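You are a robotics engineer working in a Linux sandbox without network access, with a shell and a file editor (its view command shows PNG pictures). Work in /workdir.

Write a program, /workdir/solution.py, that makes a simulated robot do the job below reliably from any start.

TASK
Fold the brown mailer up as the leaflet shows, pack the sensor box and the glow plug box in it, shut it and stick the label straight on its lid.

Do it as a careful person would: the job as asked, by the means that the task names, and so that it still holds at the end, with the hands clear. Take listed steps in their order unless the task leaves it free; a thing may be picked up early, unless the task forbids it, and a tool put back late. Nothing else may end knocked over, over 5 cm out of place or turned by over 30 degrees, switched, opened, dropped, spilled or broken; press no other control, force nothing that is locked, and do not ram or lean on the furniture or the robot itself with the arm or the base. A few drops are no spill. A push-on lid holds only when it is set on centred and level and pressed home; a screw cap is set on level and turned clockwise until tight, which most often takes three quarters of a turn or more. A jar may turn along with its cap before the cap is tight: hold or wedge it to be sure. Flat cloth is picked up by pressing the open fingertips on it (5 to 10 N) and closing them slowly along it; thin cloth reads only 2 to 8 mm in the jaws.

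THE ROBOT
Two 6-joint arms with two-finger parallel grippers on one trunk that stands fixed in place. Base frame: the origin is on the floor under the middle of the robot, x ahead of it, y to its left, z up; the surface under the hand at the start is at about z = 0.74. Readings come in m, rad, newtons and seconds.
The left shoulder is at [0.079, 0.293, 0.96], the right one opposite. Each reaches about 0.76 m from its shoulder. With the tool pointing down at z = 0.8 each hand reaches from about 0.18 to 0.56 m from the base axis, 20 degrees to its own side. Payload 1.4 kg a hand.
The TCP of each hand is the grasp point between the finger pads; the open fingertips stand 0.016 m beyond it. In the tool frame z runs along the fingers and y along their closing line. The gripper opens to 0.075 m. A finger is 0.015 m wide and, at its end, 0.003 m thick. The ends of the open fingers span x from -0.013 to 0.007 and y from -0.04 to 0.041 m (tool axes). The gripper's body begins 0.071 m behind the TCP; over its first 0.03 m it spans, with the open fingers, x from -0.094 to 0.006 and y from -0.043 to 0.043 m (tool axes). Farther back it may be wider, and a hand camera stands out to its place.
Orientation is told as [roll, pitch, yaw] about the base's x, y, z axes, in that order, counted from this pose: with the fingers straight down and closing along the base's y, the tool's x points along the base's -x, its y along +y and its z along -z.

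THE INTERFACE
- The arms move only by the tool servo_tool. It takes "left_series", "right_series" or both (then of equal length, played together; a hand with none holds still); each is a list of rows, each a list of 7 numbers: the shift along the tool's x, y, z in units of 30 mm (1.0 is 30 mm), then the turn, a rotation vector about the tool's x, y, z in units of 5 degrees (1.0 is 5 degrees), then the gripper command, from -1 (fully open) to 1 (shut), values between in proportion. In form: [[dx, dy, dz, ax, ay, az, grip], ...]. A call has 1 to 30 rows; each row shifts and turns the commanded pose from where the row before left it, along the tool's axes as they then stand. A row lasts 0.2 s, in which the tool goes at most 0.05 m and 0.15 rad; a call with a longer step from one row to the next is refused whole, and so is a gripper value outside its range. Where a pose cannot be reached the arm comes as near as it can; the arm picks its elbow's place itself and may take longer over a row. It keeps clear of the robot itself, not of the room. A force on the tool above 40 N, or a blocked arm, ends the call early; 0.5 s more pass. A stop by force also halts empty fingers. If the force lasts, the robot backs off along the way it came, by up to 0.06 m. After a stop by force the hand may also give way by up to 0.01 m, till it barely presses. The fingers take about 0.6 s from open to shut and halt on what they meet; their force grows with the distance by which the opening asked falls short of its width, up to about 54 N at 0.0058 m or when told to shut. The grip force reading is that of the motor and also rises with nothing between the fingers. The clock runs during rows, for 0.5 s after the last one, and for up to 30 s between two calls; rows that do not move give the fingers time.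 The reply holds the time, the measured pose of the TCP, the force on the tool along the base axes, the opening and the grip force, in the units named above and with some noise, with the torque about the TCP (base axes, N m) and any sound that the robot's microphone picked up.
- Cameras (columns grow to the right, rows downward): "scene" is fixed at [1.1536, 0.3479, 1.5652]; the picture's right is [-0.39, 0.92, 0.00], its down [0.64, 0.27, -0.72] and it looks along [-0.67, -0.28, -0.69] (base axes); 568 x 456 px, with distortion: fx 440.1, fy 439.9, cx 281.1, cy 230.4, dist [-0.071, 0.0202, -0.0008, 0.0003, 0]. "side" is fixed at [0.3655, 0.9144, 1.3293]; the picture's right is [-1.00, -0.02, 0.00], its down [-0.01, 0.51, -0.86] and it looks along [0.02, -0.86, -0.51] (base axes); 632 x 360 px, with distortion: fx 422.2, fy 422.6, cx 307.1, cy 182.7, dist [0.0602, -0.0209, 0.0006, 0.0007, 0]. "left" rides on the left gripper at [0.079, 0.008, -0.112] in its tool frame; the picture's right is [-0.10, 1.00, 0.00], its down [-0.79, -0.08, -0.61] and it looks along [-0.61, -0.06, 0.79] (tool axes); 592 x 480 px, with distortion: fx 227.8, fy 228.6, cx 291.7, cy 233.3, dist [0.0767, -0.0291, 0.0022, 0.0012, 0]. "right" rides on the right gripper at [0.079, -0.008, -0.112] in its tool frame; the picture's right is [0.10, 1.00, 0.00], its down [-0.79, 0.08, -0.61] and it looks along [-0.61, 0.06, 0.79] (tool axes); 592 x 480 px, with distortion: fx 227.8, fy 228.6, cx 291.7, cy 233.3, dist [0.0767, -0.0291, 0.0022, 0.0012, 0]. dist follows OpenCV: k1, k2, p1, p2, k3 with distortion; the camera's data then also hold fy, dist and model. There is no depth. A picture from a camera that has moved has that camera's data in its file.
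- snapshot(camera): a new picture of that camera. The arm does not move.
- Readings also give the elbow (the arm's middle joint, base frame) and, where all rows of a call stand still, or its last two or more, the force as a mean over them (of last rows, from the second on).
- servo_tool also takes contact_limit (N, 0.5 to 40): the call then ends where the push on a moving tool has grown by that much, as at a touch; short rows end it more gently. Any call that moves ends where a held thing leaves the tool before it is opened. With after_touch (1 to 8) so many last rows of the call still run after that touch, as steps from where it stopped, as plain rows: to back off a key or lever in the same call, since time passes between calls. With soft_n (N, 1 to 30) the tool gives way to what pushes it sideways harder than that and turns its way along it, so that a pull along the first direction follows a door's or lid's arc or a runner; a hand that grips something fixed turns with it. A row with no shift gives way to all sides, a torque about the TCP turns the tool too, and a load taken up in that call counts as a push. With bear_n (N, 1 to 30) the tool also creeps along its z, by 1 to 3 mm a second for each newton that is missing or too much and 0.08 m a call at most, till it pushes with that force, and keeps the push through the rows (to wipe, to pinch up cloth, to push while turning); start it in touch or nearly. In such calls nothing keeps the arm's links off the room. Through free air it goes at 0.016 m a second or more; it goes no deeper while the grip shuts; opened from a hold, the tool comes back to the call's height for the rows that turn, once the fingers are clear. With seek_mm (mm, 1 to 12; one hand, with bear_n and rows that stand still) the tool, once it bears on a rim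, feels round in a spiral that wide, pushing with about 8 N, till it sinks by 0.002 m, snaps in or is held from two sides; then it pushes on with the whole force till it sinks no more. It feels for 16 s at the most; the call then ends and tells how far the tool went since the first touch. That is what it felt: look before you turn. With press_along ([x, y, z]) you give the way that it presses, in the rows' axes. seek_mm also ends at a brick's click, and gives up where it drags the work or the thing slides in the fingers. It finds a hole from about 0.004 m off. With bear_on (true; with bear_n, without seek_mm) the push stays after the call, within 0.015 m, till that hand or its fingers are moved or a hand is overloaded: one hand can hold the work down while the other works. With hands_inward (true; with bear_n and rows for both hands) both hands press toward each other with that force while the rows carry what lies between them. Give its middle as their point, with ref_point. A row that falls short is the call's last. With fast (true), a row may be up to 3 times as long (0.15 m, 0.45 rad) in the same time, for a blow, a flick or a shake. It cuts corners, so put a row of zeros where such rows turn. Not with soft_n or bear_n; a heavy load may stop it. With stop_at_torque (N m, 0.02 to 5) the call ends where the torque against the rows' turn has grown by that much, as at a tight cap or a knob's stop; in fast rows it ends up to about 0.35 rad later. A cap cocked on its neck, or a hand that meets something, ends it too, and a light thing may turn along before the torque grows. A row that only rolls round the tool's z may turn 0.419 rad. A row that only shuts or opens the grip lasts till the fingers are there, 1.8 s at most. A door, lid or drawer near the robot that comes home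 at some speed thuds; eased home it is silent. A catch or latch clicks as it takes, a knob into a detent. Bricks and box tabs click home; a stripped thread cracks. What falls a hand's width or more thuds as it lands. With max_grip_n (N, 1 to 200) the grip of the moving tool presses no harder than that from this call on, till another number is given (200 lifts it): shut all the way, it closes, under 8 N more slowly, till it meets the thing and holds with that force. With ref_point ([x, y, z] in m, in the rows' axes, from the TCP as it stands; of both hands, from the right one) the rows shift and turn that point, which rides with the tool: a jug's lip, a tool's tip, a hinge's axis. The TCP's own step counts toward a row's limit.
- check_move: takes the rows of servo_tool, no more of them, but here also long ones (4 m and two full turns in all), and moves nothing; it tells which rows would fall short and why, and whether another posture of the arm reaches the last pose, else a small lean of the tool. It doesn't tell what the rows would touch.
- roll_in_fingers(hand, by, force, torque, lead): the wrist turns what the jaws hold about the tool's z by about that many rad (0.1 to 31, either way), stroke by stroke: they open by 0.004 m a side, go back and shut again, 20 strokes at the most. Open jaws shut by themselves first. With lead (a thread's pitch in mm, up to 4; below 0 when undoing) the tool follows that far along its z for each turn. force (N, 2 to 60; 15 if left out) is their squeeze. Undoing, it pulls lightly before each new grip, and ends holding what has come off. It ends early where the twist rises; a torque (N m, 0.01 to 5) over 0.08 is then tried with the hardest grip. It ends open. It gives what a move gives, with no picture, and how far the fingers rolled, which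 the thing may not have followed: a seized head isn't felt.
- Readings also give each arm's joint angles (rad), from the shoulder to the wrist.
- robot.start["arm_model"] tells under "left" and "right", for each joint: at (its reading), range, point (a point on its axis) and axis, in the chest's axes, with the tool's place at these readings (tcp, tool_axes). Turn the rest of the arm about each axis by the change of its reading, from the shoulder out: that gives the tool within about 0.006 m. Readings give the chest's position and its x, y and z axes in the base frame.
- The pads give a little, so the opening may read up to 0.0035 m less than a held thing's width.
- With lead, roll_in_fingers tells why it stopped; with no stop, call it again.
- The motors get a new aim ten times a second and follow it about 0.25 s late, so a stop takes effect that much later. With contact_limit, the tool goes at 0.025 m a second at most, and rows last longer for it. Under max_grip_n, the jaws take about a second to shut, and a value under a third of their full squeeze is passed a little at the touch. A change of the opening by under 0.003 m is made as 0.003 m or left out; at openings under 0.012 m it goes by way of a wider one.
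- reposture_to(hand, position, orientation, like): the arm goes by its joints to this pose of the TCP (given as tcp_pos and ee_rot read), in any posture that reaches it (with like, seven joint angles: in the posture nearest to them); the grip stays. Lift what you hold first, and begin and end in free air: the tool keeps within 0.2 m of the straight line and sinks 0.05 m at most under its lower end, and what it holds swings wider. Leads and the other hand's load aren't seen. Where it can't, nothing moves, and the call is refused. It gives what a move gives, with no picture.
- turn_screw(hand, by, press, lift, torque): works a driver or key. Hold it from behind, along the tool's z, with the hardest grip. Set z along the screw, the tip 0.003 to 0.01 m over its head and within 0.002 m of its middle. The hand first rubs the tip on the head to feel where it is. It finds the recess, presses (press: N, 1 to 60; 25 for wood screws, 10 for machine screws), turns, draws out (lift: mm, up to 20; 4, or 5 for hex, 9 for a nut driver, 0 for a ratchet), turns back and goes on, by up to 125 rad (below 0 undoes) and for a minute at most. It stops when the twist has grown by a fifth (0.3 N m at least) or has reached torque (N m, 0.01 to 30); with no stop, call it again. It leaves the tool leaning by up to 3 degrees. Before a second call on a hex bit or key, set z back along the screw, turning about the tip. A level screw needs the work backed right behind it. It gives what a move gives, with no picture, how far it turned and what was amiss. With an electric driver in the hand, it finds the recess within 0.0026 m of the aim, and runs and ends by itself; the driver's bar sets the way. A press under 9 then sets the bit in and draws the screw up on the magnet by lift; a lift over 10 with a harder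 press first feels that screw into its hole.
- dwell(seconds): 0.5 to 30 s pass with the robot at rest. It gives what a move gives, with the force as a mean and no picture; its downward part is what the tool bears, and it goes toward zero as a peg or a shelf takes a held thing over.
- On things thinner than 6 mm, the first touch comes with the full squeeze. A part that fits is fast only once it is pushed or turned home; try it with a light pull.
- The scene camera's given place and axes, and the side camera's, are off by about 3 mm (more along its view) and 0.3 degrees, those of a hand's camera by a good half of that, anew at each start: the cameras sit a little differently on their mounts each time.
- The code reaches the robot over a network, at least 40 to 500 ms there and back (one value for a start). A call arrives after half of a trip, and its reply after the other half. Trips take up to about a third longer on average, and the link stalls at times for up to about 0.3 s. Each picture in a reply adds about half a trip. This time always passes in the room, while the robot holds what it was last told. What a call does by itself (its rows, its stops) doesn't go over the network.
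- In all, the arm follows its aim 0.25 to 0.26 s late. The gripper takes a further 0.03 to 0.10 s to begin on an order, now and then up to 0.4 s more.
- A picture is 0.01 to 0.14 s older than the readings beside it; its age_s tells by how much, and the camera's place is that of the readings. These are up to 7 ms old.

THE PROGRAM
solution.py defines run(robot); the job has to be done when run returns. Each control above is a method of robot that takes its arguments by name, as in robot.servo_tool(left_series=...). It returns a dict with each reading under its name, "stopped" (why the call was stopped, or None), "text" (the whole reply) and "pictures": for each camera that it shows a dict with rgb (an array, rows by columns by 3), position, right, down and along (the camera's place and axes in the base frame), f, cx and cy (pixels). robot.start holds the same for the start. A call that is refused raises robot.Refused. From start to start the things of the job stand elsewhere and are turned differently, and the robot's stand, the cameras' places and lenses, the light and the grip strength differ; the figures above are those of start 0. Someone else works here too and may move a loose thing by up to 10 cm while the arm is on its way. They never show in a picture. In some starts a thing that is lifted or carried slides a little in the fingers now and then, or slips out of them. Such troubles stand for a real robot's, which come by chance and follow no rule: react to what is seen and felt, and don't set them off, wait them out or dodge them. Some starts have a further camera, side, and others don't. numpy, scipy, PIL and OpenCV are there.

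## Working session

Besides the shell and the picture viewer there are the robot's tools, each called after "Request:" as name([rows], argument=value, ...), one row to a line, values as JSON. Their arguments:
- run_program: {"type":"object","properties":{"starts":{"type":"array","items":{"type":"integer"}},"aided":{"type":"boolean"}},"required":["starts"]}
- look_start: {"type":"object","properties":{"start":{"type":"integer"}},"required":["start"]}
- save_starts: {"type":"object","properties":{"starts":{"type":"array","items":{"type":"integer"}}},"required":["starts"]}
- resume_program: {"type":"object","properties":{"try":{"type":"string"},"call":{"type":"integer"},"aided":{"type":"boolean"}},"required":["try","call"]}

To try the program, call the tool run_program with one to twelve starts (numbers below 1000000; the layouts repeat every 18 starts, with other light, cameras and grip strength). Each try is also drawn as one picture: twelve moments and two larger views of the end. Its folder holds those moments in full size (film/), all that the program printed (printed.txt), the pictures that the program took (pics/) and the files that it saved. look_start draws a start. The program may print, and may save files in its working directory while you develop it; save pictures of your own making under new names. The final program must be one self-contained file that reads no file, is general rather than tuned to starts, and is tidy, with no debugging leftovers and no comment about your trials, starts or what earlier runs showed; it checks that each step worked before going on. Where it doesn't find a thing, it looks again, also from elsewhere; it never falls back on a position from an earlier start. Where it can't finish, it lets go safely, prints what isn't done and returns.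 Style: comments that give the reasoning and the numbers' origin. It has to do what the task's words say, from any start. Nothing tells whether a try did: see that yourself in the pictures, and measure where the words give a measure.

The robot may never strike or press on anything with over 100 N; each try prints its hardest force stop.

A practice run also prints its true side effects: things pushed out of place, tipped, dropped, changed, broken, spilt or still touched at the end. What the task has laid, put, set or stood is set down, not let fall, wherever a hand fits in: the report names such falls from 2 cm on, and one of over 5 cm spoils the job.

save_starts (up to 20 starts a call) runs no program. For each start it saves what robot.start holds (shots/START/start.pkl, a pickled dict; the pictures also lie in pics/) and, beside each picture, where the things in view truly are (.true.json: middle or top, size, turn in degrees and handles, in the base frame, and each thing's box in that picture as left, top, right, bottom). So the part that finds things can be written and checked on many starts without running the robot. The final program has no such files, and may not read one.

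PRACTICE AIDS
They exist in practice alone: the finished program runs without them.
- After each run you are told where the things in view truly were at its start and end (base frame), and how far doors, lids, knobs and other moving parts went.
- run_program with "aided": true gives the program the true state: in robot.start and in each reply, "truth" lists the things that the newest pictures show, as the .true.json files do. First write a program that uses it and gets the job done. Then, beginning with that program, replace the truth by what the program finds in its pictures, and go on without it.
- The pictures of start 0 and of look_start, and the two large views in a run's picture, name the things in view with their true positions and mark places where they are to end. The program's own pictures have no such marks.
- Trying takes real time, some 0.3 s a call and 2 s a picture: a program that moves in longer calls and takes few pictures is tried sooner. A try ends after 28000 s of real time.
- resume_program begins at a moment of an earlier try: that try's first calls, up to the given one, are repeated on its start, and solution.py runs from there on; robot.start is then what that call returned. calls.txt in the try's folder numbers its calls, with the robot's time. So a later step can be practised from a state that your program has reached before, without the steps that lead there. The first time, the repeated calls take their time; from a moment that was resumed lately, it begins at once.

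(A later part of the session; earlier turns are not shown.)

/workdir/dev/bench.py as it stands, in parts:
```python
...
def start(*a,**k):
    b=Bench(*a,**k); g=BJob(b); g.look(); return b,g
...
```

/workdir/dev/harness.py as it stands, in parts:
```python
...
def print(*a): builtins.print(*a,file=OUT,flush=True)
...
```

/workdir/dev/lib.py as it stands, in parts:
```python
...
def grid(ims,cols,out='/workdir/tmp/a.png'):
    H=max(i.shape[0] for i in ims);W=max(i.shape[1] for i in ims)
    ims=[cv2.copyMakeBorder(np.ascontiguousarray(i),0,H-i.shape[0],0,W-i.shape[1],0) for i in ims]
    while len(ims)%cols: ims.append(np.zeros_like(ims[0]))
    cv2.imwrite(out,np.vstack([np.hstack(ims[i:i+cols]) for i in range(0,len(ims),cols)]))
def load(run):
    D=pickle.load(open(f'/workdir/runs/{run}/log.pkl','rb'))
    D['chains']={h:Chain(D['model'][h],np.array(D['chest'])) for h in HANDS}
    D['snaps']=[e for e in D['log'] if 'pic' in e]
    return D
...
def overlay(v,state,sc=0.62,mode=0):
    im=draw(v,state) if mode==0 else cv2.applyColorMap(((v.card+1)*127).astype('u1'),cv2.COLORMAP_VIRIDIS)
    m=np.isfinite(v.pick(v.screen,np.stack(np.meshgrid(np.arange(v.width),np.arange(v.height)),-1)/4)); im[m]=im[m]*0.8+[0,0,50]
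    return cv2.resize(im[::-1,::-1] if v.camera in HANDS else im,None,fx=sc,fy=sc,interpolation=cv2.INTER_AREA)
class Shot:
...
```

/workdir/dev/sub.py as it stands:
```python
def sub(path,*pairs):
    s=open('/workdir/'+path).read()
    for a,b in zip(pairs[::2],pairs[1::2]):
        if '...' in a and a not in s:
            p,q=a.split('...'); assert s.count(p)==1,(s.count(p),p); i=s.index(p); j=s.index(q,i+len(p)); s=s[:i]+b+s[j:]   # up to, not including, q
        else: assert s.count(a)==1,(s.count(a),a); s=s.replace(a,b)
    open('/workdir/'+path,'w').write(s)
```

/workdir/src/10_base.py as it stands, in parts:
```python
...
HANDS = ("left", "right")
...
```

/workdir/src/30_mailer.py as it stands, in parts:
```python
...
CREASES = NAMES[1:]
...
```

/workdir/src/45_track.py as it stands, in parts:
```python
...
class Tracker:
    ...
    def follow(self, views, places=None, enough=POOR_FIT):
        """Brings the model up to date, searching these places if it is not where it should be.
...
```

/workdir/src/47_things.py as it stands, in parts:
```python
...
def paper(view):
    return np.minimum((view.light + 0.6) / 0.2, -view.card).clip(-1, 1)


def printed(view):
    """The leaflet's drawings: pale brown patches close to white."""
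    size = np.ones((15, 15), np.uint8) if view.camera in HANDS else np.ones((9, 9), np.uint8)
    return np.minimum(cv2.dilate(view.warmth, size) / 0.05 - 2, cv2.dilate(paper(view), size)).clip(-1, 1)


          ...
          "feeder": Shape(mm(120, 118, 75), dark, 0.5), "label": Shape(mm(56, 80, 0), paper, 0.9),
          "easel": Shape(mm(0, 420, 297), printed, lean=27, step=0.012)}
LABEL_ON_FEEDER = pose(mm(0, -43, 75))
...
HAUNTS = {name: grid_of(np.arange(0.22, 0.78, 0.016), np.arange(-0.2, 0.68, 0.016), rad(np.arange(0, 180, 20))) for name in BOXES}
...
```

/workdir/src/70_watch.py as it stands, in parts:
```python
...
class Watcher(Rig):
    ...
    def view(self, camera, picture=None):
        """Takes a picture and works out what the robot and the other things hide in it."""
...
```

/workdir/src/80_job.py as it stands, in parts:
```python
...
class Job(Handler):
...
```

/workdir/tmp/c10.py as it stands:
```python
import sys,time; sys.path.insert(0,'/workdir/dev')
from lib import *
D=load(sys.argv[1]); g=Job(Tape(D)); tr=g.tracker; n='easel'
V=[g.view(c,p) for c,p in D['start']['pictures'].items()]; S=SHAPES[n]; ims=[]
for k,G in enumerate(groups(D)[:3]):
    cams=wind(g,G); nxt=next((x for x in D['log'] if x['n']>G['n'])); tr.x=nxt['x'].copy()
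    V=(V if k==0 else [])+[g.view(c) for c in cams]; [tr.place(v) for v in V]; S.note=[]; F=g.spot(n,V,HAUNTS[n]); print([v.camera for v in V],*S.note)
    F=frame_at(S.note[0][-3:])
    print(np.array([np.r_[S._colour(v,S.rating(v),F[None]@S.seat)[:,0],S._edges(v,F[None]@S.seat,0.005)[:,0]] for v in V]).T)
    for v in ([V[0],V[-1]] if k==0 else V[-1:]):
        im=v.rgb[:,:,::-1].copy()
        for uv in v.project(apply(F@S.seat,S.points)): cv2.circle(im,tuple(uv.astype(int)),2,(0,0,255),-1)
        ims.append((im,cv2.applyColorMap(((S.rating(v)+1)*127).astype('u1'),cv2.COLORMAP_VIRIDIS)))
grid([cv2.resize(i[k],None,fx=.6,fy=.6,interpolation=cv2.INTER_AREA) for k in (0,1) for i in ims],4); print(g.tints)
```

```bash
cd /workdir && cat dev/lib.py dev/harness.py dev/x10.py dev/build.py; ls shots runs | tr '\n' ' '; df -h /workdir | tail -1
```

```text
import glob, pickle, sys, json, os
sys.path.insert(0,'/workdir/tmp')
for _f in sorted(glob.glob('/workdir/src/*.py')): exec(compile(open(_f).read(),_f,'exec'))
np.set_printoptions(precision=2,suppress=True,linewidth=200)
def draw(view,state,sc=1):
    im=cv2.resize(view.rgb[:,:,::-1],None,fx=sc,fy=sc,interpolation=cv2.INTER_CUBIC); poses=panel_poses(state)
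    frames = np.array([poses[name] for name in NAMES])[RIM_OWNER]
    P = np.einsum("nij,nj->ni", frames[:, :3, :3], RIM_PLACE) + frames[:, :3, 3]
    hid=panel_hits(np.array(list(poses.values())),view.eye,P).min(0)<-0.003
    for uv in view.project(P[~hid]): cv2.circle(im,tuple((((uv+0.5)*sc-0.5)*8).astype(int)),4,(255,0,0),-1,cv2.LINE_AA,3)
    return im
def grid(ims,cols,out='/workdir/tmp/a.png'):
    H=max(i.shape[0] for i in ims);W=max(i.shape[1] for i in ims)
    ims=[cv2.copyMakeBorder(np.ascontiguousarray(i),0,H-i.shape[0],0,W-i.shape[1],0) for i in ims]
    while len(ims)%cols: ims.append(np.zeros_like(ims[0]))
    cv2.imwrite(out,np.vstack([np.hstack(ims[i:i+cols]) for i in range(0,len(ims),cols)]))
def load(run):
    D=pickle.load(open(f'/workdir/runs/{run}/log.pkl','rb'))
    D['chains']={h:Chain(D['model'][h],np.array(D['chest'])) for h in HANDS}
    D['snaps']=[e for e in D['log'] if 'pic' in e]
    return D
def getview(D,e):
    p=dict(e['pic']); p['rgb']=cv2.imdecode(np.frombuffer(p['rgb'],np.uint8),1)
    v=View(e['kw']['camera'],p,e['q'].get(e['kw']['camera'])); tr=Tracker(D['chains']); tr.x=e['x'].copy(); tr.cov=e['cov'].copy(); tr.place(v); v.widths=e['w']
    return v,tr
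TRUE={n:'brown mailer '+{'front':'front wall','back':'back wall','tuck':'tuck flap'}.get(n,n).replace('outer','outer wall').replace('inner','inner wall').replace('top','wall top').replace('wing','lid wing') for n in CREASES}
def short(n): return ''.join(w[0] for w in n.split()).upper() if ' ' in n else n
def groups(D):
    """runs of consecutive snapshots with the true state"""
    out=[]; T={t['name']:t for t in (D['start'] or {}).get('truth') or []} if D.get('start') else dict(min(D['ckpt'].values(),key=lambda s:s['n'])['truth'])
    for e in D['snaps']:
        if not(out and out[-1]['n']==e['n']-1 and out[-1]['tag']==e['tag'] and e['kw']['camera'] not in [s['kw']['camera'] for s in out[-1]['snaps']]): out.append(dict(snaps=[],tag=e['tag'],fresh=set()))
        g=out[-1]; g['snaps'].append(e); g['n']=e['n']; T={**T,**{t['name']:t for t in e['truth'] or []}}; g['fresh']|={t['name'] for t in e['truth'] or []}; g['T']=T; m=T['brown mailer']
        g['true']=np.r_[m['centre'][:2],rad(m['yaw']),[rad(T.get(TRUE[n],{}).get('now',0)) for n in CREASES]]
    return out
class Tape:
    """a robot that only hands out logged pictures"""
    Refused=RuntimeError
    def __init__(s,D):
        s.start=dict(D['start'] or min(D['ckpt'].values(),key=lambda s:s['n'])['reading']); s.start.update(arm_model=D['model']); s.start['chest position']=D['chest']; s.start.setdefault('pictures',{'scene':0,'side':0})
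    def snapshot(s,camera):
        p=dict(next(e for e in s.group['snaps'] if e['kw']['camera']==camera)['pic']); p['rgb']=cv2.imdecode(np.frombuffer(p['rgb'],np.uint8),1); return {'pictures':{camera:p}}
def wind(g,group):
    g.robot.group=group; e=group['snaps'][0]; g.reading={}
    for h in HANDS:
        g.reading[h+'_joint angles']=np.insert(e['q'][h],2,0); g.reading[h+'_gripper_width']=e['w'][h]; a=g.arms[h]; a.q=e['q'][h].copy(); a.push=np.r_[e['push'][h],0,0,0][:6] if 'push' in e else np.zeros(6)
    return [e['kw']['camera'] for e in group['snaps']]
def true_things(g,T):
    t=T.get('label feeder')
    if t: g.things['feeder']=block(frame_at([*t['centre'][:2],rad(t['yaw'])])@pose(mm(0,-43,75)),mm(-62,-42,-75),mm(62,105,12))
def overlay(v,state,sc=0.62,mode=0):
    im=draw(v,state) if mode==0 else cv2.applyColorMap(((v.card+1)*127).astype('u1'),cv2.COLORMAP_VIRIDIS)
    m=np.isfinite(v.pick(v.screen,np.stack(np.meshgrid(np.arange(v.width),np.arange(v.height)),-1)/4)); im[m]=im[m]*0.8+[0,0,50]
    return cv2.resize(im[::-1,::-1] if v.camera in HANDS else im,None,fx=sc,fy=sc,interpolation=cv2.INTER_AREA)
class Shot:
    Refused=RuntimeError
    def __init__(s,st):
        s.start=pickle.load(open(f'/workdir/shots/{st}/start.pkl','rb')); s.T={}
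        for f in glob.glob(f'/workdir/shots/{st}/pics/*.true.json'):
            d=json.load(open(f)); s.T.update({t['name']:t for t in (d if isinstance(d,list) else d.get('things') or d.get('truth'))})
def gaze(v,c,half,W,H=None,im=None):
    H=H or W; f=unit(c-v.eye); r=unit(np.cross(f,Z)); d=np.cross(f,r); g=np.stack(np.meshgrid(np.linspace(-1,1,W),np.linspace(-1,1,H)*H/W),-1)*half/np.linalg.norm(c-v.eye)
    uv=v.project(v.eye+f+g[...,:1]*r+g[...,1:]*d).astype('f4'); return cv2.remap(v.rgb[:,:,::-1].copy() if im is None else im,uv[...,0],uv[...,1],cv2.INTER_CUBIC)

# ================= DEV HARNESS =================
import pickle, base64, traceback, zlib
np.set_printoptions(precision=1,suppress=True,linewidth=200)
class Spy:
    def __init__(s,robot):
        s.r=robot; s.start=robot.start; s.n=0; s.log=[]; s.truth={}; s.seen={}; s.last=robot.start; s.rig=None; s.tag=''
        s.note(robot.start)
    def note(s,r):
        for t in r.get('truth') or []: s.truth[t['name']]=t; s.seen[t['name']]=s.n
    def __getattr__(s,name):
        f=getattr(s.r,name)
        if name=='Refused': return f
        def call(**kw):
            s.n+=1
            r=f(**kw)
            e=dict(n=s.n,name=name,kw=kw,tag=s.tag,r={k:v for k,v in r.items() if k not in('pictures','text','truth')})
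            if name=='snapshot':
                c=kw['camera']; p=dict(r['pictures'][c]); p['rgb']=cv2.imencode('.png',np.asarray(p['rgb']))[1].tobytes(); e['pic']=p; e['truth']=r.get('truth'); s.note(r)
                e['q']={h:np.array(s.last[h+'_joint angles'])[JOINTS] for h in HANDS}; e['w']={h:s.last[h+'_gripper_width'] for h in HANDS}
            elif 'time_s' in r:
                s.last=r
                x=[f'{k}: {v}' for k,v in r.items() if k not in s.start and 'allow' not in k and 'mean force' not in k and 'stops so far' not in k and not k.startswith('stopped in') and k not in('truth','pictures','text')]
                if r['stopped'] or x: print(f'   [{s.n}] !!',r['stopped'] or '',*x)
                if STRICT and (r['stopped'] and 'force' in r['stopped'] or any('out of reach' in k for k in r)): s.log.append(e); raise RuntimeError('short')
            if s.rig is not None:
                e['x']=s.rig.tracker.x.copy(); e['qd']={h:s.rig.arms[h].q.copy() for h in HANDS}; e['lead']={h:s.rig.arms[h].lead.copy() for h in HANDS}; e['push']={h:s.rig.arms[h].push.copy() for h in HANDS}
                if name=='snapshot': e['cov']=s.rig.tracker.cov.astype('f8').copy()
            s.log.append(e)
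            return r
        return call
SPY=None; CKPT={}; STRICT=False
import builtins
OUT=open('full.txt','w')
def print(*a): builtins.print(*a,file=OUT,flush=True)
def shout(*a): print(*a); builtins.print(*a)
def say(*a): print(f'[{SPY.n} t={SPY.last["time_s"]:.0f}]',*a)
def dump_state(g):
    d={k:v for k,v in g.__dict__.items() if k not in('robot','chains','arms','tracker','reading','fixed_cameras','film','show','taken_at') and not callable(v)}
    return dict(n=SPY.n,x=g.tracker.x.copy(),cov=g.tracker.cov.copy(),locked=set(g.tracker.locked),arms={h:{k:(v.copy() if hasattr(v,'copy') else v) for k,v in a.__dict__.items() if k!='chain'} for h,a in g.arms.items()},
                model=SPY.model,chest=SPY.chest,cams=g.fixed_cameras,extra=pickle.loads(pickle.dumps(d)),reading={k:v for k,v in SPY.last.items() if k not in('pictures','truth')},truth=dict(SPY.truth))
def ckpt(g,name,quiet=False):
    CKPT[name]=dump_state(g)
    if not quiet: print(f'== ckpt {name} call {SPY.n} t={SPY.last["time_s"]:.0f}')
TRUE={n:'brown mailer '+{'front':'front wall','back':'back wall','tuck':'tuck flap'}.get(n,n).replace('outer','outer wall').replace('inner','inner wall').replace('top','wall top').replace('wing','lid wing') for n in CREASES}
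def short(n): return ''.join(w[0] for w in n.split()).upper() if ' ' in n else n
def true_state():
    m=SPY.truth['brown mailer']; return np.r_[m['centre'][:2],rad(m['yaw']),[rad(SPY.truth.get(TRUE[n],{}).get('now',0)) for n in CREASES]]
LAST=np.zeros(3+len(CREASES))
def text(x,diff=False):
    keep=np.abs(x-LAST)>0.05 if diff else np.abs(x)>0.035
    t=(f'({x[0]*1000:.0f},{x[1]*1000:.0f},{deg(x[2]):.0f}) ' if not diff or np.abs((x-LAST)[:3]*[1,1,0.1]).max()>0.003 else '')
    if diff:
        LAST[3:][keep[3:]]=x[3:][keep[3:]]
        if t: LAST[:3]=x[:3]
    return t+' '.join(f'{short(n)}={deg(a):.0f}' for n,a,k in zip(CREASES,x[3:],keep[3:]) if k)
def true_text():
    m=SPY.truth.get('brown mailer')
    return text(true_state(),True)+(f" TILT {m['tilt']} z {m['centre'][2]}" if m['tilt'] else '') if m else ''
def peek(g,*cams,tag=''):
    old=SPY.tag; SPY.tag=tag or old
    for c in cams or ('scene',): SPY.snapshot(camera=c)
    SPY.tag=old; say(tag,'|',true_text())
def where(g,h,tag=''):
    M=inverse(g.tracker.frame); a=apply(M,g.tip(h)[:3,3])*1000; b=apply(M,g.goal(h)[:3,3])*1000
    say(tag,h,'at',a,'off',a-b,'F',M[:3,:3]@g.force(h),'w %.1f'%(g.width(h)*1000))
def run(robot):
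    global SPY
    SPY=Spy(robot)
    st=min(pickle.loads(zlib.decompress(base64.b64decode(RESUME))),key=lambda s:abs(s['reading']['time_s']-robot.start['time_s'])+100*np.abs(np.subtract(s['reading']['left_tcp_pos'],robot.start['left_tcp_pos'])).sum()) if RESUME else None
    if st:
        SPY.start=dict(st['reading']); SPY.start.update(arm_model=st['model'],pictures={c:None for c in st['cams']}); SPY.start['chest position']=st['chest']; SPY.n=st['n']; SPY.last=SPY.start; SPY.truth=st['truth']
    SPY.model=SPY.start['arm_model']; SPY.chest=SPY.start['chest position']
    g=make(SPY); SPY.rig=g
    if st:
        g.tracker.x=st['x']; g.tracker.cov=st['cov']; g.tracker.locked=st['locked']; g.__dict__.update(st['extra'])
        for h in HANDS: g.arms[h].__dict__.update(st['arms'][h])
    try: experiment(g)
    except Exception: shout(traceback.format_exc(limit=-3))
    ckpt(g,'end')
    pickle.dump(dict(log=SPY.log,ckpt=CKPT,model=SPY.model,chest=SPY.chest,start=None if st else robot.start),open('log.pkl','wb'))
class Aided(Job):
    """the real job, with the truth (if any) printed beside what it found"""
    film=()
    def wrong(s):
        if 'brown mailer' not in SPY.truth: return ''
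        tr=s.tracker; x=true_state(); d=tr['mailer']-x; d[2]=wrap(d[2]); m=SPY.truth['brown mailer']
        t=' PLACE(%.0f,%.0f,%.1f)'%(d[0]*1e3,d[1]*1e3,deg(d[2])) if np.linalg.norm(d[:2])>0.007 or abs(d[2])>rad(1.8) else ''
        return t+''.join(f' !{short(c)}={tr.angle(c):.0f}({deg(a):.0f})' for c,a,b in zip(CREASES,x[3:],d[3:]) if abs(b)>rad(6) and c not in tr.locked and SPY.n-SPY.seen.get(TRUE[c],0)<5)+(f" TILT {m['tilt']}" if m['tilt'] else '')
    def look(s):
        old=SPY.tag; SPY.tag='look'; v=super().look(); SPY.tag=old; say('look',*s.fits,text(s.tracker['mailer'],True),s.wrong()); s.fits=[]; return v
    def glance(s,h):
        old=SPY.tag; SPY.tag='glance'; n=SPY.n; super().glance(h); SPY.tag=old
        if SPY.n>n+1 or 'PLACE' in s.wrong(): say('glance',h,SPY.n-n,text(s.tracker['mailer'],True),s.wrong())
    def peer(s,h,target,*a):
        ok=super().peer(h,target,*a); say('PEER',h,target*1000,ok); return ok
    def find_box(s,n,views=None):
        SPY.tag='box'; super().find_box(n,views); t=SPY.truth.get(n); F=s.tracker.frame@shifted(frame_at(s.packed[n]),-TABLE*Z) if n in s.packed else inverse(s.things[n][0]); p=s.packed.get(n,place_of(F))
        say(n[:4],'in'*(n in s.packed),'(%.0f,%.0f,%.0f)'%(*p[:2]*1e3,deg(p[2])),'err (%.0f,%.0f,%.0f)'%(*(F[:2,3]-t['centre'][:2])*1e3,wrap(deg(place_of(F)[2])-t['yaw'],180)) if t else '')
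    def find_label(s,views=None):
        SPY.tag='label'; super().find_label(views); t=SPY.truth.get('label'); p=place_of(inverse(s.things['feeder'][0]))
        say('label (%.0f,%.0f,%.0f)'%(*p[:2]*1e3,deg(p[2])),'err (%.0f,%.0f,%.0f)'%(*(p[:2]-t['centre'][:2])*1e3,wrap(deg(p[2])-t['yaw'],360)) if t else '')
    def check_label(s): super().check_label(); shout('label on lid',None if s.label is None else s.label*[1e3,1e3,57.3])
    fits=[]
    show=None
    def trace(s,label,az=None,el=None):
        if label.startswith(('==','to ')): return print(' ',label)
        if label.startswith(('look ','cal ')): s.fits=s.fits+[label.split(' ',1)[1].replace(' floor','')]; return
        if s.show is not None and not label.startswith(s.show): return
        M=s.tracker.frame[:3,:3].T; t=''
        for h in HANDS:
            if 0.01<np.abs(s.arms[h].push[:3]).max() and abs(s.arms[h].push[2]+HOLD_N)>0.01: t+=f" {h[0]} off{-M@s.behind(h)*1000} F{M@s.arms[h].push[:3]} "
        t+=' w%.1f/%.1f'%(s.width('left')*1000,s.width('right')*1000)
        if az is not None:
            old=SPY.tag; SPY.tag=label
            for c in s.film: SPY.snapshot(camera=c)
            SPY.tag=old; t+=' | '+true_text()
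        say(label,t.replace('[ ','[').replace('  ',' '))
    def attempt(s,step,later): ckpt(s,str(SPY.n),True); super().attempt(step,later)
def make(robot): return (Aided if AIDED else Job)(robot)
AIDED=True
def experiment(g):
    stages=g.stages()
    try:
        if RESUME:
            while not g.pending(stages[:1]): del stages[0]
        else: g.survey(); say('cal',*g.fits,text(g.tracker['mailer']),g.wrong(),'easel',place_of(inverse(g.things['easel'][0]))*[1e3,1e3,57.3]); g.fits=[]
        if STAGES: del stages[STAGES:]
        g.work(stages)
    except Failed as e: shout('FAILED',e,[s.what for s in g.pending(stages)][:1])
    g.withdraw(); g.park_both(); shout('finished',SPY.n,SPY.last['time_s'])
import sys,glob,pickle,base64,zlib,re,os
# build.py exp.py [run call]...   |  build.py final
src=''.join(open(f).read() for f in sorted(glob.glob('/workdir/src/*.py')))
def state(run,ck):
    D=pickle.load(open(f'/workdir/runs/{run}/log.pkl','rb'))
    if ck in D['ckpt']: return D['ckpt'][ck]
    G={}; exec(src,G); np=G['np']; n=int(ck); st=max((s for s in D['ckpt'].values() if s['n']<=n),key=lambda s:s['n'])
    for e in D['log']:
        if not st['n']<e['n']<=n: continue
        if e['name']=='snapshot': st['cov']=e['cov']; st['truth'].update({t['name']:t for t in e['truth'] or []})
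        elif 'time_s' in e['r']: st['reading']=e['r']
        st['x']=e['x']
        for h,a in st['arms'].items():
            if h+'_series' in e['kw']: a['width']=(1-e['kw'][h+'_series'][-1][6])/2*0.075
            arm=G['Arm'](G['Chain'](D['model'][h],np.array(D['chest'])),e['qd'][h]); arm.push=e['push'][h]
            a.update(q=e['qd'][h],lead=e['lead'][h],push=e['push'][h],aim=arm.chain.tip(arm.wound(arm.knot)+e['lead'][h]))
    st['n']=n; return st
if sys.argv[1]!='final':
    open('/workdir/solution.py','w').write('def run(robot): print("BUILD FAILED")\n')
    sts=[state(*p) for p in zip(sys.argv[2::2],sys.argv[3::2])]; print('resume',[s['n'] for s in sts])
    res=base64.b64encode(zlib.compress(pickle.dumps(sts))).decode() if sts else ''
    src+=open('/workdir/dev/harness.py').read()+open(sys.argv[1]).read()+f'\nSTAGES={os.environ.get("STAGES",0)}\nRESUME={res!r}\n'
else:
    src=re.sub(r' *self\.trace\(.*\n','',src).replace('    def trace(self, *a, **k):\n        pass\n\n','')
compile(src,'solution.py','exec')
open('/workdir/solution.py','w').write(src)
runs: 002_start16 003_start16 004_start16 004_start4 005_start5 006_start5 007_start5 008_start5 009_start5 010_start5 011_start5 012_start5 013_start5 014_start5 015_start5 016_start5 017_start5 018_start5 019_start5 020_start5 021_start5 022_start5 023_start1 024_start1 025_start1 026_start1 027_start1 028_start1 029_start1 030_start1 031_start1 032_start1 033_start1 034_start1 035_start1 036_start1 037_start1 038_start1 039_start1 040_start1 041_start1 042_start1 043_start1 044_start1 045_start1 046_start1 047_start1 048_start1 049_start1 050_start1 051_start0 051_start13 051_start7 052_start13 052_start7 053_start13 054_start0 054_start7 055_start0 056_start7 057_start0 058_start7 059_start0 060_start2 060_start7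 061_start24 061_start29 062_start21 062_start24 063_start32 063_start42  shots: 0 1 10 11 12 13 14 15 16 17 2 3 4 5 6 7 8 9 /dev/vda        252G  4.3G   77G   6% /
```

Request:
save_starts(starts=[100,101,102,103,104,105,106,107,108,109,110,111,112,113,114,115,116,117,118,119])

```text
shots/100: start.pkl, pics/000_scene.true.json, pics/000_right.true.json, pics/000_left.true.json, pics/000_side.true.json
shots/101: start.pkl, pics/000_scene.true.json, pics/000_right.true.json, pics/000_left.true.json, pics/000_side.true.json
shots/102: start.pkl, pics/000_scene.true.json, pics/000_right.true.json, pics/000_left.true.json, pics/000_side.true.json
shots/103: start.pkl, pics/000_scene.true.json, pics/000_right.true.json, pics/000_left.true.json, pics/000_side.true.json
shots/104: start.pkl, pics/000_scene.true.json, pics/000_right.true.json, pics/000_left.true.json, pics/000_side.true.json
shots/105: start.pkl, pics/000_scene.true.json, pics/000_right.true.json, pics/000_left.true.json, pics/000_side.true.json
shots/106: start.pkl, pics/000_scene.true.json, pics/000_right.true.json, pics/000_left.true.json, pics/000_side.true.json
shots/107: start.pkl, pics/000_scene.true.json, pics/000_right.true.json, pics/000_left.true.json, pics/000_side.true.json
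shots/108: start.pkl, pics/000_scene.true.json, pics/000_right.true.json, pics/000_left.true.json, pics/000_side.true.json
shots/109: start.pkl, pics/000_scene.true.json, pics/000_right.true.json, pics/000_left.true.json, pics/000_side.true.json
shots/110: start.pkl, pics/000_scene.true.json, pics/000_right.true.json, pics/000_left.true.json, pics/000_side.true.json
shots/111: start.pkl, pics/000_scene.true.json, pics/000_right.true.json, pics/000_left.true.json, pics/000_side.true.json
shots/112: start.pkl, pics/000_scene.true.json, pics/000_right.true.json, pics/000_left.true.json, pics/000_side.true.json
shots/113: start.pkl, pics/000_scene.true.json, pics/000_right.true.json, pics/000_left.true.json, pics/000_side.true.json
shots/114: start.pkl, pics/000_scene.true.json, pics/000_right.true.json, pics/000_left.true.json, pics/000_side.true.json
shots/115: start.pkl, pics/000_scene.true.json, pics/000_right.true.json, pics/000_left.true.json, pics/000_side.true.json
shots/116: start.pkl, pics/000_scene.true.json, pics/000_right.true.json, pics/000_left.true.json, pics/000_side.true.json
shots/117: start.pkl, pics/000_scene.true.json, pics/000_right.true.json, pics/000_left.true.json, pics/000_side.true.json
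shots/118: start.pkl, pics/000_scene.true.json, pics/000_right.true.json, pics/000_left.true.json, pics/000_side.true.json
shots/119: start.pkl, pics/000_scene.true.json, pics/000_right.true.json, pics/000_left.true.json, pics/000_side.true.json
```

```bash
cd /workdir && cat > tmp/c11.py <<'E'
import sys; sys.path.insert(0,'/workdir/dev')
from lib import *
for st in map(int,sys.argv[1:]):
    r=Shot(st); P=r.start['pictures']
    print(st, np.array(P['scene']['position']), P['scene']['rgb'].shape[:2], round(P['scene']['f']), np.array(P['side']['position']) if 'side' in P else '-')
E
python3 tmp/c11.py 0 1 2 3 4 5 6 $(seq 100 119); python3 - <<'E'
import pickle
D=pickle.load(open('/workdir/runs/063_start42/log.pkl','rb'));P=D['start']['pictures'];print({c:P[c]['position'] for c in P})
E
OMP_NUM_THREADS=1 python3 tmp/c10.py 063_start42
```

```text
0 [1.15 0.35 1.57] (456, 568) 440 [0.37 0.91 1.33]
1 [0.34 0.77 1.54] (456, 568) 386 [ 0.05 -1.12  1.31]
2 [ 0.08 -0.97  1.78] (456, 568) 570 [0.12 0.79 1.07]
3 [-0.12  1.12  1.64] (456, 568) 570 [-0.05 -1.04  1.28]
4 [-0.17  1.03  2.2 ] (456, 568) 570 [-0.06  1.24  1.21]
5 [ 0.29 -0.76  1.5 ] (456, 568) 524 [0.12 0.92 1.27]
6 [ 0.28 -0.71  1.43] (456, 568) 461 [0.21 0.97 1.09]
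100 [ 0.25 -0.88  1.5 ] (456, 568) 512 [ 0.04 -1.7   1.5 ]
101 [0.12 0.63 1.69] (456, 568) 463 [-0.65 -1.17  1.56]
102 [0.36 0.7  1.6 ] (456, 568) 395 [ 0.06 -0.76  1.11]
103 [ 0.02 -1.23  1.95] (456, 568) 570 [ 0.15 -1.14  1.37]
104 [-0.02  0.72  1.43] (456, 568) 452 [ 0.07 -0.77  1.17]
105 [ 0.85 -0.28  1.63] (456, 568) 421 [ 0.11 -0.81  1.1 ]
106 [0.2  0.6  1.59] (456, 568) 469 [ 0.03 -0.89  1.19]
107 [0.15 0.85 1.85] (456, 568) 570 [0.35 0.86 1.22]
108 [0.49 0.64 1.7 ] (456, 568) 406 [0.34 1.26 1.41]
109 [-0.02  0.96  2.29] (456, 568) 570 [0.04 1.19 1.41]
110 [ 0.97 -0.31  1.62] (456, 568) 486 [ 0.06 -0.93  1.09]
111 [-0.12  1.15  1.6 ] (456, 568) 570 [ 0.03 -1.05  1.32]
112 [0.04 1.13 1.58] (456, 568) 570 [ 0.93 -0.72  1.26]
113 [0.96 0.45 1.62] (456, 568) 473 [-0.03  0.87  1.25]
114 [ 0.2  -0.62  1.51] (456, 568) 446 [-0.06  0.83  1.14]
115 [0.21 0.83 1.46] (456, 568) 481 [ 0.24 -0.73  1.12]
116 [ 0.01 -0.84  1.42] (456, 568) 543 [ 1.03 -1.1   1.31]
117 [ 0.34 -0.63  1.51] (456, 568) 473 [ 0.25 -1.16  1.2 ]
118 [0.02 0.65 1.38] (456, 568) 478 [ 0.24 -1.04  1.18]
119 [ 0.08 -0.77  1.91] (456, 568) 570 [0.14 1.01 1.09]
{'scene': array([ 1.5076, -0.0208,  1.7134]), 'right': array([ 0.1903, -0.0362,  1.0684]), 'left': array([0.214 , 0.2733, 1.0903]), 'side': array([ 0.3629, -0.8357,  1.1845])}
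['scene', 'right', 'left', 'side', 'scene', 'side', 'left', 'right'] [ 0.28  0.47  0.18  4.68  0.82  0.08 -0.  ] [ 0.55  0.2  -0.13  4.95  0.79  0.19 -0.56] [ 0.24  0.46  0.16  4.72  0.82  0.08 -0.  ]
[[-0.69 -0.04  0.19  0.17 -0.69  0.16  0.24  0.28]
 [ 1.    0.04  0.2   1.    1.    1.    0.24  0.52]
 [ 0.53  0.04 -0.03  0.6   0.52  0.6  -0.02  0.18]
 [ 1.    0.05  0.09  0.95  1.    0.95  0.15  0.51]]
['scene', 'side', 'right'] [ 0.21  0.52  0.2   2.51  0.81  0.08 -0.01] [0.35 0.49 0.06 2.53 0.81 0.09 0.  ] [0.24 0.59 0.32 2.51 0.81 0.08 0.01]
[[-0.71  0.12  0.21]
 [ 1.    1.    0.76]
 [ 0.56  0.59  0.35]
 [ 1.    0.95  0.56]]
['scene', 'side', 'right'] [0.32 0.25 0.04 2.18 0.81 0.03 0.05] [ 0.53  0.22 -0.02  2.39  0.77  0.18 -0.53] [ 0.25  0.45  0.19  2.36  0.82  0.08 -0.02]
[[-0.59  0.08  0.32]
 [ 1.    0.96  0.32]
 [ 0.34  0.24  0.05]
 [ 1.    0.84  0.35]]
{'scene': (np.float32(5.332615), np.float32(0.07631731)), 'right': (np.float32(5.2993793), np.float32(0.09440184)), 'left': (np.float32(5.24499), np.float32(0.08366823)), 'side': (np.float32(5.2579503), np.float32(0.06558895))}
```

View /workdir/tmp/a.png

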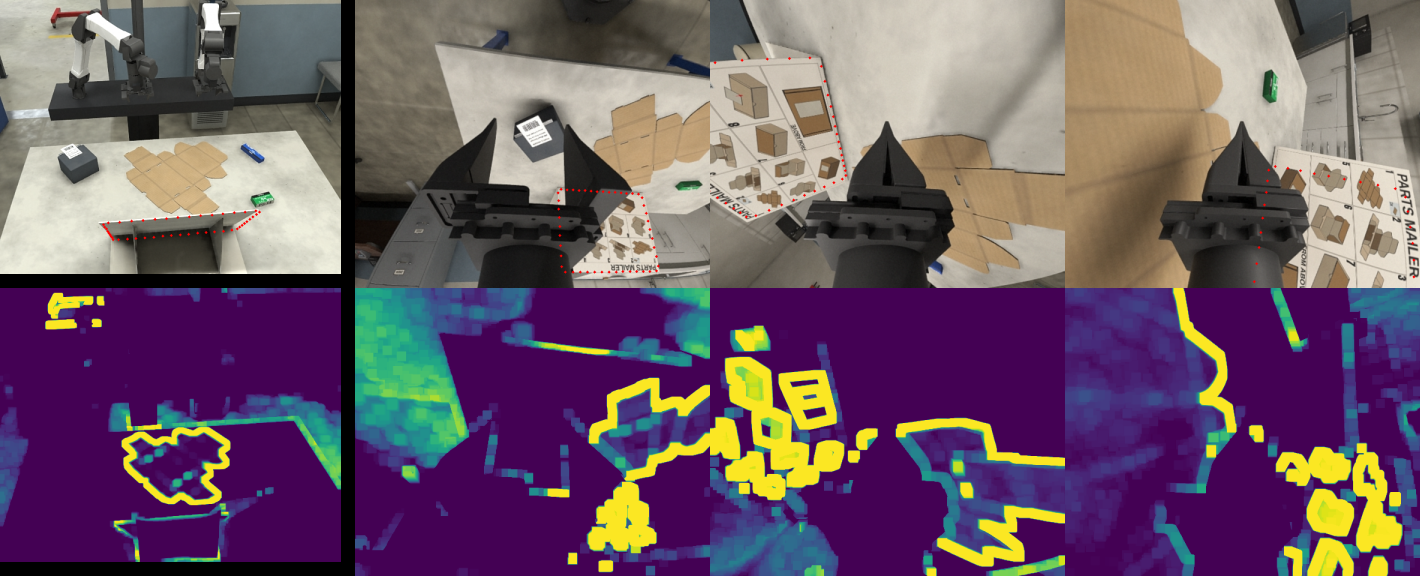

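```bash
cd /workdir && cat dev/sub.py; cat > tmp/e.py <<'E'
import sys; sys.path.insert(0,'/workdir/dev')
from sub import sub
sub('src/47_things.py','''"""The leaflet's drawings: pale brown patches close to white."""''','''"""The leaflet's drawings: pale brown patches close to white. Its margins and its back are blank."""''',
'cv2.dilate(paper(view), size)).clip(-1, 1)','cv2.dilate(paper(view), size)).clip(-0.2, 1)',
'printed, lean=27','printed, 0.5, lean=27')
E
python3 tmp/e.py; export OMP_NUM_THREADS=1; python3 tmp/c10.py 063_start42 | grep scene; (python3 tmp/c4.py no $(seq 100 109) > tmp/o1.txt &  python3 tmp/c4.py no $(seq 110 119) > tmp/o2.txt; wait); cat tmp/o1.txt tmp/o2.txt
```

```text
def sub(path,*pairs):
    s=open('/workdir/'+path).read()
    for a,b in zip(pairs[::2],pairs[1::2]):
        if '...' in a and a not in s:
            p,q=a.split('...'); assert s.count(p)==1,(s.count(p),p); i=s.index(p); j=s.index(q,i+len(p)); s=s[:i]+b+s[j:]   # up to, not including, q
        else: assert s.count(a)==1,(s.count(a),a); s=s.replace(a,b)
    open('/workdir/'+path,'w').write(s)
['scene', 'right', 'left', 'side', 'scene', 'side', 'left', 'right'] [ 0.47  0.67  0.45  4.72  0.82  0.08 -0.  ] [ 0.45  0.68  0.48  4.72  0.81  0.08 -0.01] [0.46 0.68 0.45 4.72 0.82 0.08 0.  ]
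['scene', 'side', 'right'] [ 0.44  0.75  0.51  2.51  0.81  0.08 -0.01] [ 0.48  0.74  0.5   2.51  0.82  0.08 -0.02] [0.5  0.51 0.22 2.4  0.8  0.03 0.1 ]
['scene', 'side', 'right'] [ 0.42  0.44  0.38  2.26  0.82  0.05 -0.02] [0.43 0.64 0.52 2.38 0.81 0.08 0.  ] [0.34 0.38 0.39 2.52 0.81 0.15 0.04]
{'scene': (np.float32(5.332615), np.float32(0.07631731)), 'right': (np.float32(5.2993793), np.float32(0.09440184)), 'left': (np.float32(5.24499), np.float32(0.08366823)), 'side': (np.float32(5.2579503), np.float32(0.06558895))}
100 -1,1,-0 | g -1,2,-1 (0.54 0.97 0.90) | s -4,2,1 (0.58 0.98 0.73) | f -2,-0,1 (0.36 0.79 0.74) | e 626,-10,7 (0.57 0.88 1.05) 4s
101 6,-6,0 | g 8,-4,-1 (0.76 1.10 1.15) | s 8,-4,2 (0.72 1.16 1.21) | f 2,-5,0 (0.20 0.58 0.66) | e 710,44,4 (0.74 1.10 1.03) 4s
102 1,-2,0 | g 3,-1,0 (0.47 0.91 0.82) | s 1,-1,-0 (0.89 0.81 0.42) | f 3,-3,-2 (0.59 0.86 1.05) | e 762,220,-3 (0.59 0.92 0.91) 4s
103 -4,-4,-1 | g -3,-3,-0 (0.64 0.83 0.72) | s -6,-6,1 (0.92 1.23 1.17) | f -3,-6,2 (0.35 0.72 0.74) | e 748,-62,-1 (0.70 0.97 1.04) 4s
104 -279,-78,88 | g 3,-4,2 (0.68 1.03 1.21) | s 3,-1,-1 (0.78 0.83 0.11) | f 2,14,-0 (0.59 0.70 9.00) | e 679,215,0 (0.51 1.07 1.23) 4s
105 -3,-3,0 | g -3,-2,1 (0.84 0.99 0.69) | s -2,-2,0 (0.74 1.01 1.11) | f -3,-5,-1 (0.46 0.86 0.57) | e 697,55,5 (0.68 0.72 0.73) 4s
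106 12,-5,0 | g 11,-5,1 (0.62 1.05 1.01) | s 10,-4,-1 (0.83 1.21 1.23) | f 13,29,-28 (0.46 0.63 9.00) | e 721,73,3 (0.45 0.83 9.00) 4s
107 1,-18,0 | g 2,-18,-0 (0.91 1.07 0.93) | s 1,-16,-1 (0.58 0.93 0.79) | f 0,-19,-1 (0.34 0.62 0.70) | e 721,120,-0 (0.55 0.96 1.05) 4s
108 -0,-4,-0 | g 0,-3,1 (0.70 1.07 1.02) | s 1,-0,-0 (0.86 0.89 0.53) | f -0,-3,-1 (0.48 0.85 0.84) | e 759,-77,-20 (0.55 0.85 0.73) 4s
109 6,-9,0 | g 6,-9,1 (0.71 1.04 0.93) | s 6,-9,1 (0.80 0.94 0.64) | f - (0.62 0.42 0.29) | e 786,-10,-3 (0.62 0.94 0.95) 4s
110 -1,-3,-0 | g -2,-1,1 (0.95 1.21 1.15) | s -3,-1,1 (0.96 1.16 1.18) | f 0,-5,0 (0.72 0.91 0.64) | e 732,-152,-4 (0.83 1.19 1.30) 4s
111 3,-4,-0 | g 3,-2,2 (0.75 1.20 1.17) | s 4,-2,1 (0.75 1.19 1.22) | f 1,-6,-3 (0.59 0.85 0.61) | e 752,67,0 (0.71 1.22 1.30) 4s
112 3,-13,-0 | g 2,-12,1 (0.81 1.09 1.03) | s 3,-11,1 (0.67 0.92 0.72) | f - (0.56 0.45 0.32) | e 770,134,-3 (0.53 1.04 1.10) 4s
113 -9,-5,-0 | g -8,-5,2 (0.82 1.16 1.13) | s -7,-4,-0 (0.73 1.19 1.18) | f -11,-5,-2 (0.71 0.94 0.75) | e 703,4,4 (0.85 1.13 1.28) 4s
114 7,8,0 | g 5,9,1 (0.88 1.09 1.07) | s - (0.99 0.62 -0.12) | f -240,197,43 (0.98 0.49 0.35) | e 819,75,-2 (0.80 1.05 1.10) 4s
115 2,1,0 | g 1,2,-0 (0.56 0.89 0.70) | s 2,3,-0 (0.75 1.11 1.14) | f 3,3,-5 (0.46 0.79 0.52) | e 708,63,3 (0.45 0.99 1.09) 4s
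116 -3,-2,0 | g -1,-2,0 (0.60 1.08 1.16) | s -2,-2,1 (0.78 1.25 1.28) | f - (0.29 0.98 0.78) | e 638,-117,1 (0.50 0.92 0.99) 4s
117 -2,6,-0 | g 0,6,-1 (0.83 1.18 1.23) | s -2,5,-0 (0.75 1.23 1.20) | f - (0.17 0.38 9.00) | e 642,100,11 (0.58 0.89 0.99) 4s
118 -0,-5,-1 | g 1,-5,1 (0.68 1.16 1.12) | s 1,-3,1 (0.71 0.96 0.77) | f -6,-6,-1 (0.36 0.89 9.00) | e 628,-27,9 (0.48 0.97 1.07) 4s
119 -6,7,0 | g -5,7,1 (0.75 1.10 1.04) | s -6,9,-0 (0.69 1.11 1.18) | f -7,6,-0 (0.19 0.69 0.70) | e 689,73,4 (0.77 1.07 1.12) 4s
```

```bash
cd /workdir && cat > tmp/c12.py <<'E'
import sys,time; sys.path.insert(0,'/workdir/dev')
from lib import *
ims=[]
for st in map(int,sys.argv[2:]):
    r=Shot(st); g=Job(r); tr=g.tracker; tr.locked=set(CREASES); P=r.start['pictures']; cams=[c for c in P if c!='side' or sys.argv[1]=='side']; V=[g.view(c,P[c]) for c in cams]
    f=tr.follow([v for v in V if v.camera not in HANDS],HAUNTS['mailer']); fs=[tr.follow([v]) for v in V if v.camera in HANDS]
    print(st,f,fs,tr['mailer'][:3],r.T['brown mailer']['centre'],r.T['brown mailer']['yaw'],g.tints)
    ims+=[overlay(V[0],tr['mailer']),overlay(V[0],tr['mailer'],mode=1),overlay(V[1],tr['mailer']),overlay(V[2],tr['mailer'])]
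grid(ims,4)
E
OMP_NUM_THREADS=1 python3 tmp/c12.py no 104 114; cat src/45_track.py
```

```text
104 0.3416666666666667 [np.float64(0.1320754716981132), np.float64(0.2727272727272727)] [0. 0. 0.] [0.279, 0.078, 0.741] -88.0 {'scene': (np.float32(5.304698), np.float32(0.11747551)), 'right': (np.float32(5.318582), np.float32(0.12164879)), 'left': (np.float32(5.270057), np.float32(0.09280825))}
114 0.9819004524886877 [np.float64(0.9836956521739131), np.float64(0.955)] [0.55 0.08 0.62] [0.544, 0.076, 0.741] 35.0 {'scene': (np.float32(5.218723), np.float32(0.16568327)), 'right': (np.float32(5.1568103), np.float32(0.14148211)), 'left': (np.float32(5.2180276), np.float32(0.14502287))}


# ------------------------------------------------------------------ following the mailer

GOOD_FIT, POOR_FIT = 0.75, 0.5     # shares of the outline; a right model finds 0.8 to 0.95 of it, a wrong one under 0.4
SURE = 6.0                         # a crease counts as seen when its spread is under so many degrees
SWING = {"front": (0, 150), "back": (0, 130), "lid": (-45, 100), "tuck": (-45, 120), "ear": (-45, 130),
         "wing": (-30, 140), "outer": (0, 92), "top": (0, 100), "inner": (-6, 110)}


def twist_pose(T, twist):
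    """T shifted by twist[:3] and turned in place by twist[3:]."""
    return pose(T[:3, 3] + twist[:3], turn(twist[3:]) @ T[:3, :3])


class Tracker:
    """One Kalman filter for the mailer, both arms' errors and the fixed cameras' errors.

    The mailer's outline is known, so each picture of it both finds the mailer and
    calibrates the camera that took it, and with a hand camera the arm.
    """

    def __init__(self, chains):
        self.chains = chains
        spreads = {"mailer": np.r_[0.1, 0.1, 1.0, np.full(len(CREASES), 1e-3)]}
        spreads.update({hand: ARM_SPREAD for hand in HANDS})
        spreads.update({camera: np.r_[[0.004] * 3, [rad(0.3)] * 3] for camera in ("scene", "side")})
        ends = np.cumsum([len(s) for s in spreads.values()])
        self.part = {key: slice(end - len(s), end) for (key, s), end in zip(spreads.items(), ends)}
        self.x = np.zeros(ends[-1])
        self.cov = np.diag(np.concatenate(list(spreads.values())) ** 2)
        self.locked = set()     # creases that cannot move

    def __getitem__(self, key):
        return self.x[self.part[key]]

    @property
    def frame(self):
        return frame_at(self.x[:3])

    @property
    def frames(self):
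        return np.array(list(panel_poses(self["mailer"]).values()))

    def angle(self, crease):
        return deg(self.x[3 + CREASES.index(crease)])

    def doubt(self, crease):
        i = 3 + CREASES.index(crease)
        return deg(np.sqrt(self.cov[i, i]))

    def _forget(self, i, value, spread):
        self.x[i] = value
        self.cov[i, :] = self.cov[:, i] = 0
        self.cov[i, i] = spread ** 2

    def expect(self, crease, angle, spread=12):
        """Start afresh on a crease that has been worked on (degrees)."""
        self._forget(3 + CREASES.index(crease), rad(angle), rad(spread))

    def lock(self, crease, angle):
        self.expect(crease, angle, 0.5)
        self.locked.add(crease)

    def expect_place(self, place, spread):
        """Start afresh on x, y and yaw; the spread holds 0.14 m from the middle as well."""
        for i, s in enumerate((spread, spread, spread / 0.14)):
            self._forget(i, place[i], s)

    def loosen(self, spread, degrees):
        """The mailer may have slid by about this much, and what stands up may have swung."""
        swing = [degrees * (frame[2, 2] < 0.998 and name not in self.locked) for name, frame in zip(CREASES, self.frames[1:])]
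        part = self.part["mailer"]
        self.cov[part, part] += np.diag(np.r_[spread, spread, spread / 0.14, rad(swing)]) ** 2

    # -------------------------------------------------------------- the cameras

    def camera_pose(self, view, error):
        if view.camera not in HANDS:
            return twist_pose(view.read, error)
        chain = self.chains[view.camera]
        seat = inverse(chain.tip(view.joints)) @ view.read
        return chain.tip(view.joints - view.bend, error) @ twist_pose(seat, np.r_[error[19:22], error[16:19]])

    def place(self, view):
        view.pose = twist_pose(self.camera_pose(view, self[view.camera]), view.jitter)

    def _camera_slope(self, view):
        """How the camera's pose changes with each of its error terms."""
        error = self[view.camera]
        T = self.camera_pose(view, error)
        moved = [self.camera_pose(view, error + 1e-5 * e) for e in np.eye(len(error))]
        return np.array([np.r_[M[:3, 3] - T[:3, 3], turn_of(M[:3, :3] @ T[:3, :3].T)] for M in moved]).T / 1e-5

    # -------------------------------------------------------------- fine fitting

    @staticmethod
    def _slopes(view, frames, P, n, owner):
        """Change of each point's pixel along n with the mailer's state and with the camera's pose."""
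        g = ((view.project(P + 1e-5 * np.eye(3)[:, None]) - view.project(P)) * n).sum(-1).T / 1e-5
        moment = np.cross(P, g)
        columns = [g[:, 0], g[:, 1], (moment - np.cross(frames[0, :3, 3], g))[:, 2]]
        for i, (name, frame) in enumerate(zip(CREASES, frames[1:])):
            point, axis = apply(frame, PANELS[name][1]), frame[:3, :3] @ PANELS[name][2]
            columns.append((moment @ axis - g @ np.cross(axis, point)) * ANCESTRY[owner, i])
        return np.array(columns).T, -np.c_[g, moment - np.cross(view.eye, g)]

    def update(self, views):
        """Fits everything to the outline in these pictures, searching ever fewer pixels round by round.

        Returns the share of the expected outline that was found in place.
        """
        prior, size = self.x.copy(), len(self.x)
        slopes = [self._camera_slope(view) for view in views]
        spread = np.diag(np.concatenate([np.zeros(size)] + [view.play ** 2 for view in views]))
        spread[:size, :size] = self.cov
        known = inverse(spread)
        for view in views:
            view.jitter = np.zeros(6)
            self.place(view)
        for most in (30, 18, 11, 7, 4, 3):
            frames, found = self.frames, []
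            for k, (view, slope) in enumerate(zip(views, slopes)):
                P, n, owner = silhouette(view, frames)
                by_mailer, by_camera = self._slopes(view, frames, P, n, owner)
                J = np.zeros((len(P), len(spread)))
                J[:, self.part["mailer"]] = by_mailer
                J[:, self.part[view.camera]] = by_camera @ slope
                J[:, size + 6 * k:][:, :6] = by_camera
                reach = np.minimum(most, 2.5 + 2.5 * np.sqrt(((J @ spread) * J).sum(1)))
                found.append((J, reach, *find_edges(view, P, n, reach)))
            J, reach, offset, good = (np.concatenate(part) for part in zip(*found))
            away = np.concatenate([self.x - prior] + [view.jitter for view in views])
            rest = offset
            for _ in range(4):
                # Neighbouring points share their errors, so each counts as 1.2 px, not its true 0.3 px.
                weight = good / (1 + (rest / np.maximum(0.7, reach / 4)) ** 2) / np.maximum(1.2, reach / 3) ** 2
                normal = (J.T * weight) @ J + known
                step = np.linalg.solve(normal, (J.T * weight) @ offset - known @ away)
                rest = offset - J @ step
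            self.x += step[:size]
            for view, jitter in zip(views, step[size:].reshape(-1, 6)):
                view.jitter = view.jitter + jitter
                self.place(view)
        self.cov = inverse(normal)[:size, :size]
        return (good & (np.abs(rest) < 2)).sum() / (len(good) + 3)

    # -------------------------------------------------------------- coarse searching

    def sweep(self, views, crease):
        """Tries all angles of a crease against the pictures and takes the best; tells whether that was news."""
        i, frames, now, doubt = CREASES.index(crease), self.frames, self.angle(crease), self.doubt(crease)
        low, high = SWING[crease.split()[-1]]
        change = 3.0 * np.arange(min(0, (low - now) // 3), max(0, (high - now) // 3) + 1)
        point, axis = apply(frames[i + 1], PANELS[crease][1]), frames[i + 1, :3, :3] @ PANELS[crease][2]
        motions = np.array([about(point, axis * a) for a in rad(change)])
        guesses = np.where(ANCESTRY[:, i, None, None], motions[:, None] @ frames, frames)
        possible = (apply(guesses[:, i + 1], OUTLINES[crease])[..., 2].min(1) > TABLE - 0.003) | (change == 0)
        change, guesses = change[possible], guesses[possible]
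        # It takes little to overrule what a hand should have done, and much for a crease that none has touched.
        score = sum(evidence(view, guesses, ANCESTRY[:, i]) for view in views)
        belief = score - np.minimum(0.5 * (change / max(doubt, 3)) ** 2, 3 if doubt > SURE else 15)
        best = np.argmax(belief)
        lead = score[best] - score[np.abs(change - change[best]) > 10].max(initial=-99)
        self.note(crease, now, now + change[best], lead, doubt)
        news = abs(change[best]) > 7
        if news or doubt > SURE:
            self.expect(crease, now + change[best], 3.5 if lead > 2 else 12)
        return news

    def note(self, *a):
        pass

    def search(self, views, places, count):
        """From the best of these places, slides and turns the model until it lies on brown in all pictures."""
        points = apply(inverse(self.frame), carried(self.frames, FACE_OWNER, FACE_PLACE))[::4]

        def score(places):
            P, total = apply(frame_at(places), points), 0
            for view in views:
                uv = view.project(P)
                total = total + (view.shows(P, uv) * view.pick(view.card, uv).clip(max=0.2)).sum(1)
            return total

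        found, scores, around = [], score(places), grid_of(*[[0, -1, 1]] * 3) * [1, 1, 8]
        for _ in range(3 * count):
            place = places[np.argmax(scores)]
            scores[way_length(way_between(place, places)) < 0.05] = -np.inf
            for step in 0.016 * 0.75 ** np.arange(9):
                near = score(place + step * around)
                place = place + step * around[np.argmax(near)]
            if all(way_length(way_between(place, other)) > 0.012 for _, other in found):
                found.append((near.max(), place))
        return [place for _, place in sorted(found, key=lambda pair: -pair[0])[:count]]

    def _fit(self, views):
        for crease in CREASES:
            if self.doubt(crease) > SURE:
                self.sweep(views, crease)
        for _ in range(3):
            fit = self.update(views)
            if len(views) == 1 or fit < 0.35 or not any([self.sweep(views, crease) for crease in CREASES if crease not in self.locked]):
                break
        return fit, self.x.copy(), self.cov.copy()

    def follow(self, views, places=None, enough=POOR_FIT):
        """Brings the model up to date, searching these places if it is not where it should be.

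        Returns the share of its outline that was found; if that is not enough, nothing is changed."""
        x, cov = self.x.copy(), self.cov.copy()
        best = self._fit(views)
        if places is not None and (best[0] < GOOD_FIT or cov[0, 0] > 0.01 ** 2):
            self.x = x.copy()
            for view in views:
                view.jitter = np.zeros(6)
                self.place(view)
            for place in self.search(views, places, 3):
                self.x, self.cov = x.copy(), cov.copy()
                self.expect_place(place, 0.006)
                best = max(best, self._fit(views), key=lambda result: result[0])
                if best[0] > GOOD_FIT:
                    break
        self.x, self.cov = best[1:] if best[0] > enough else (x, cov)
        for view in views:
            self.place(view)
        return best[0]
```

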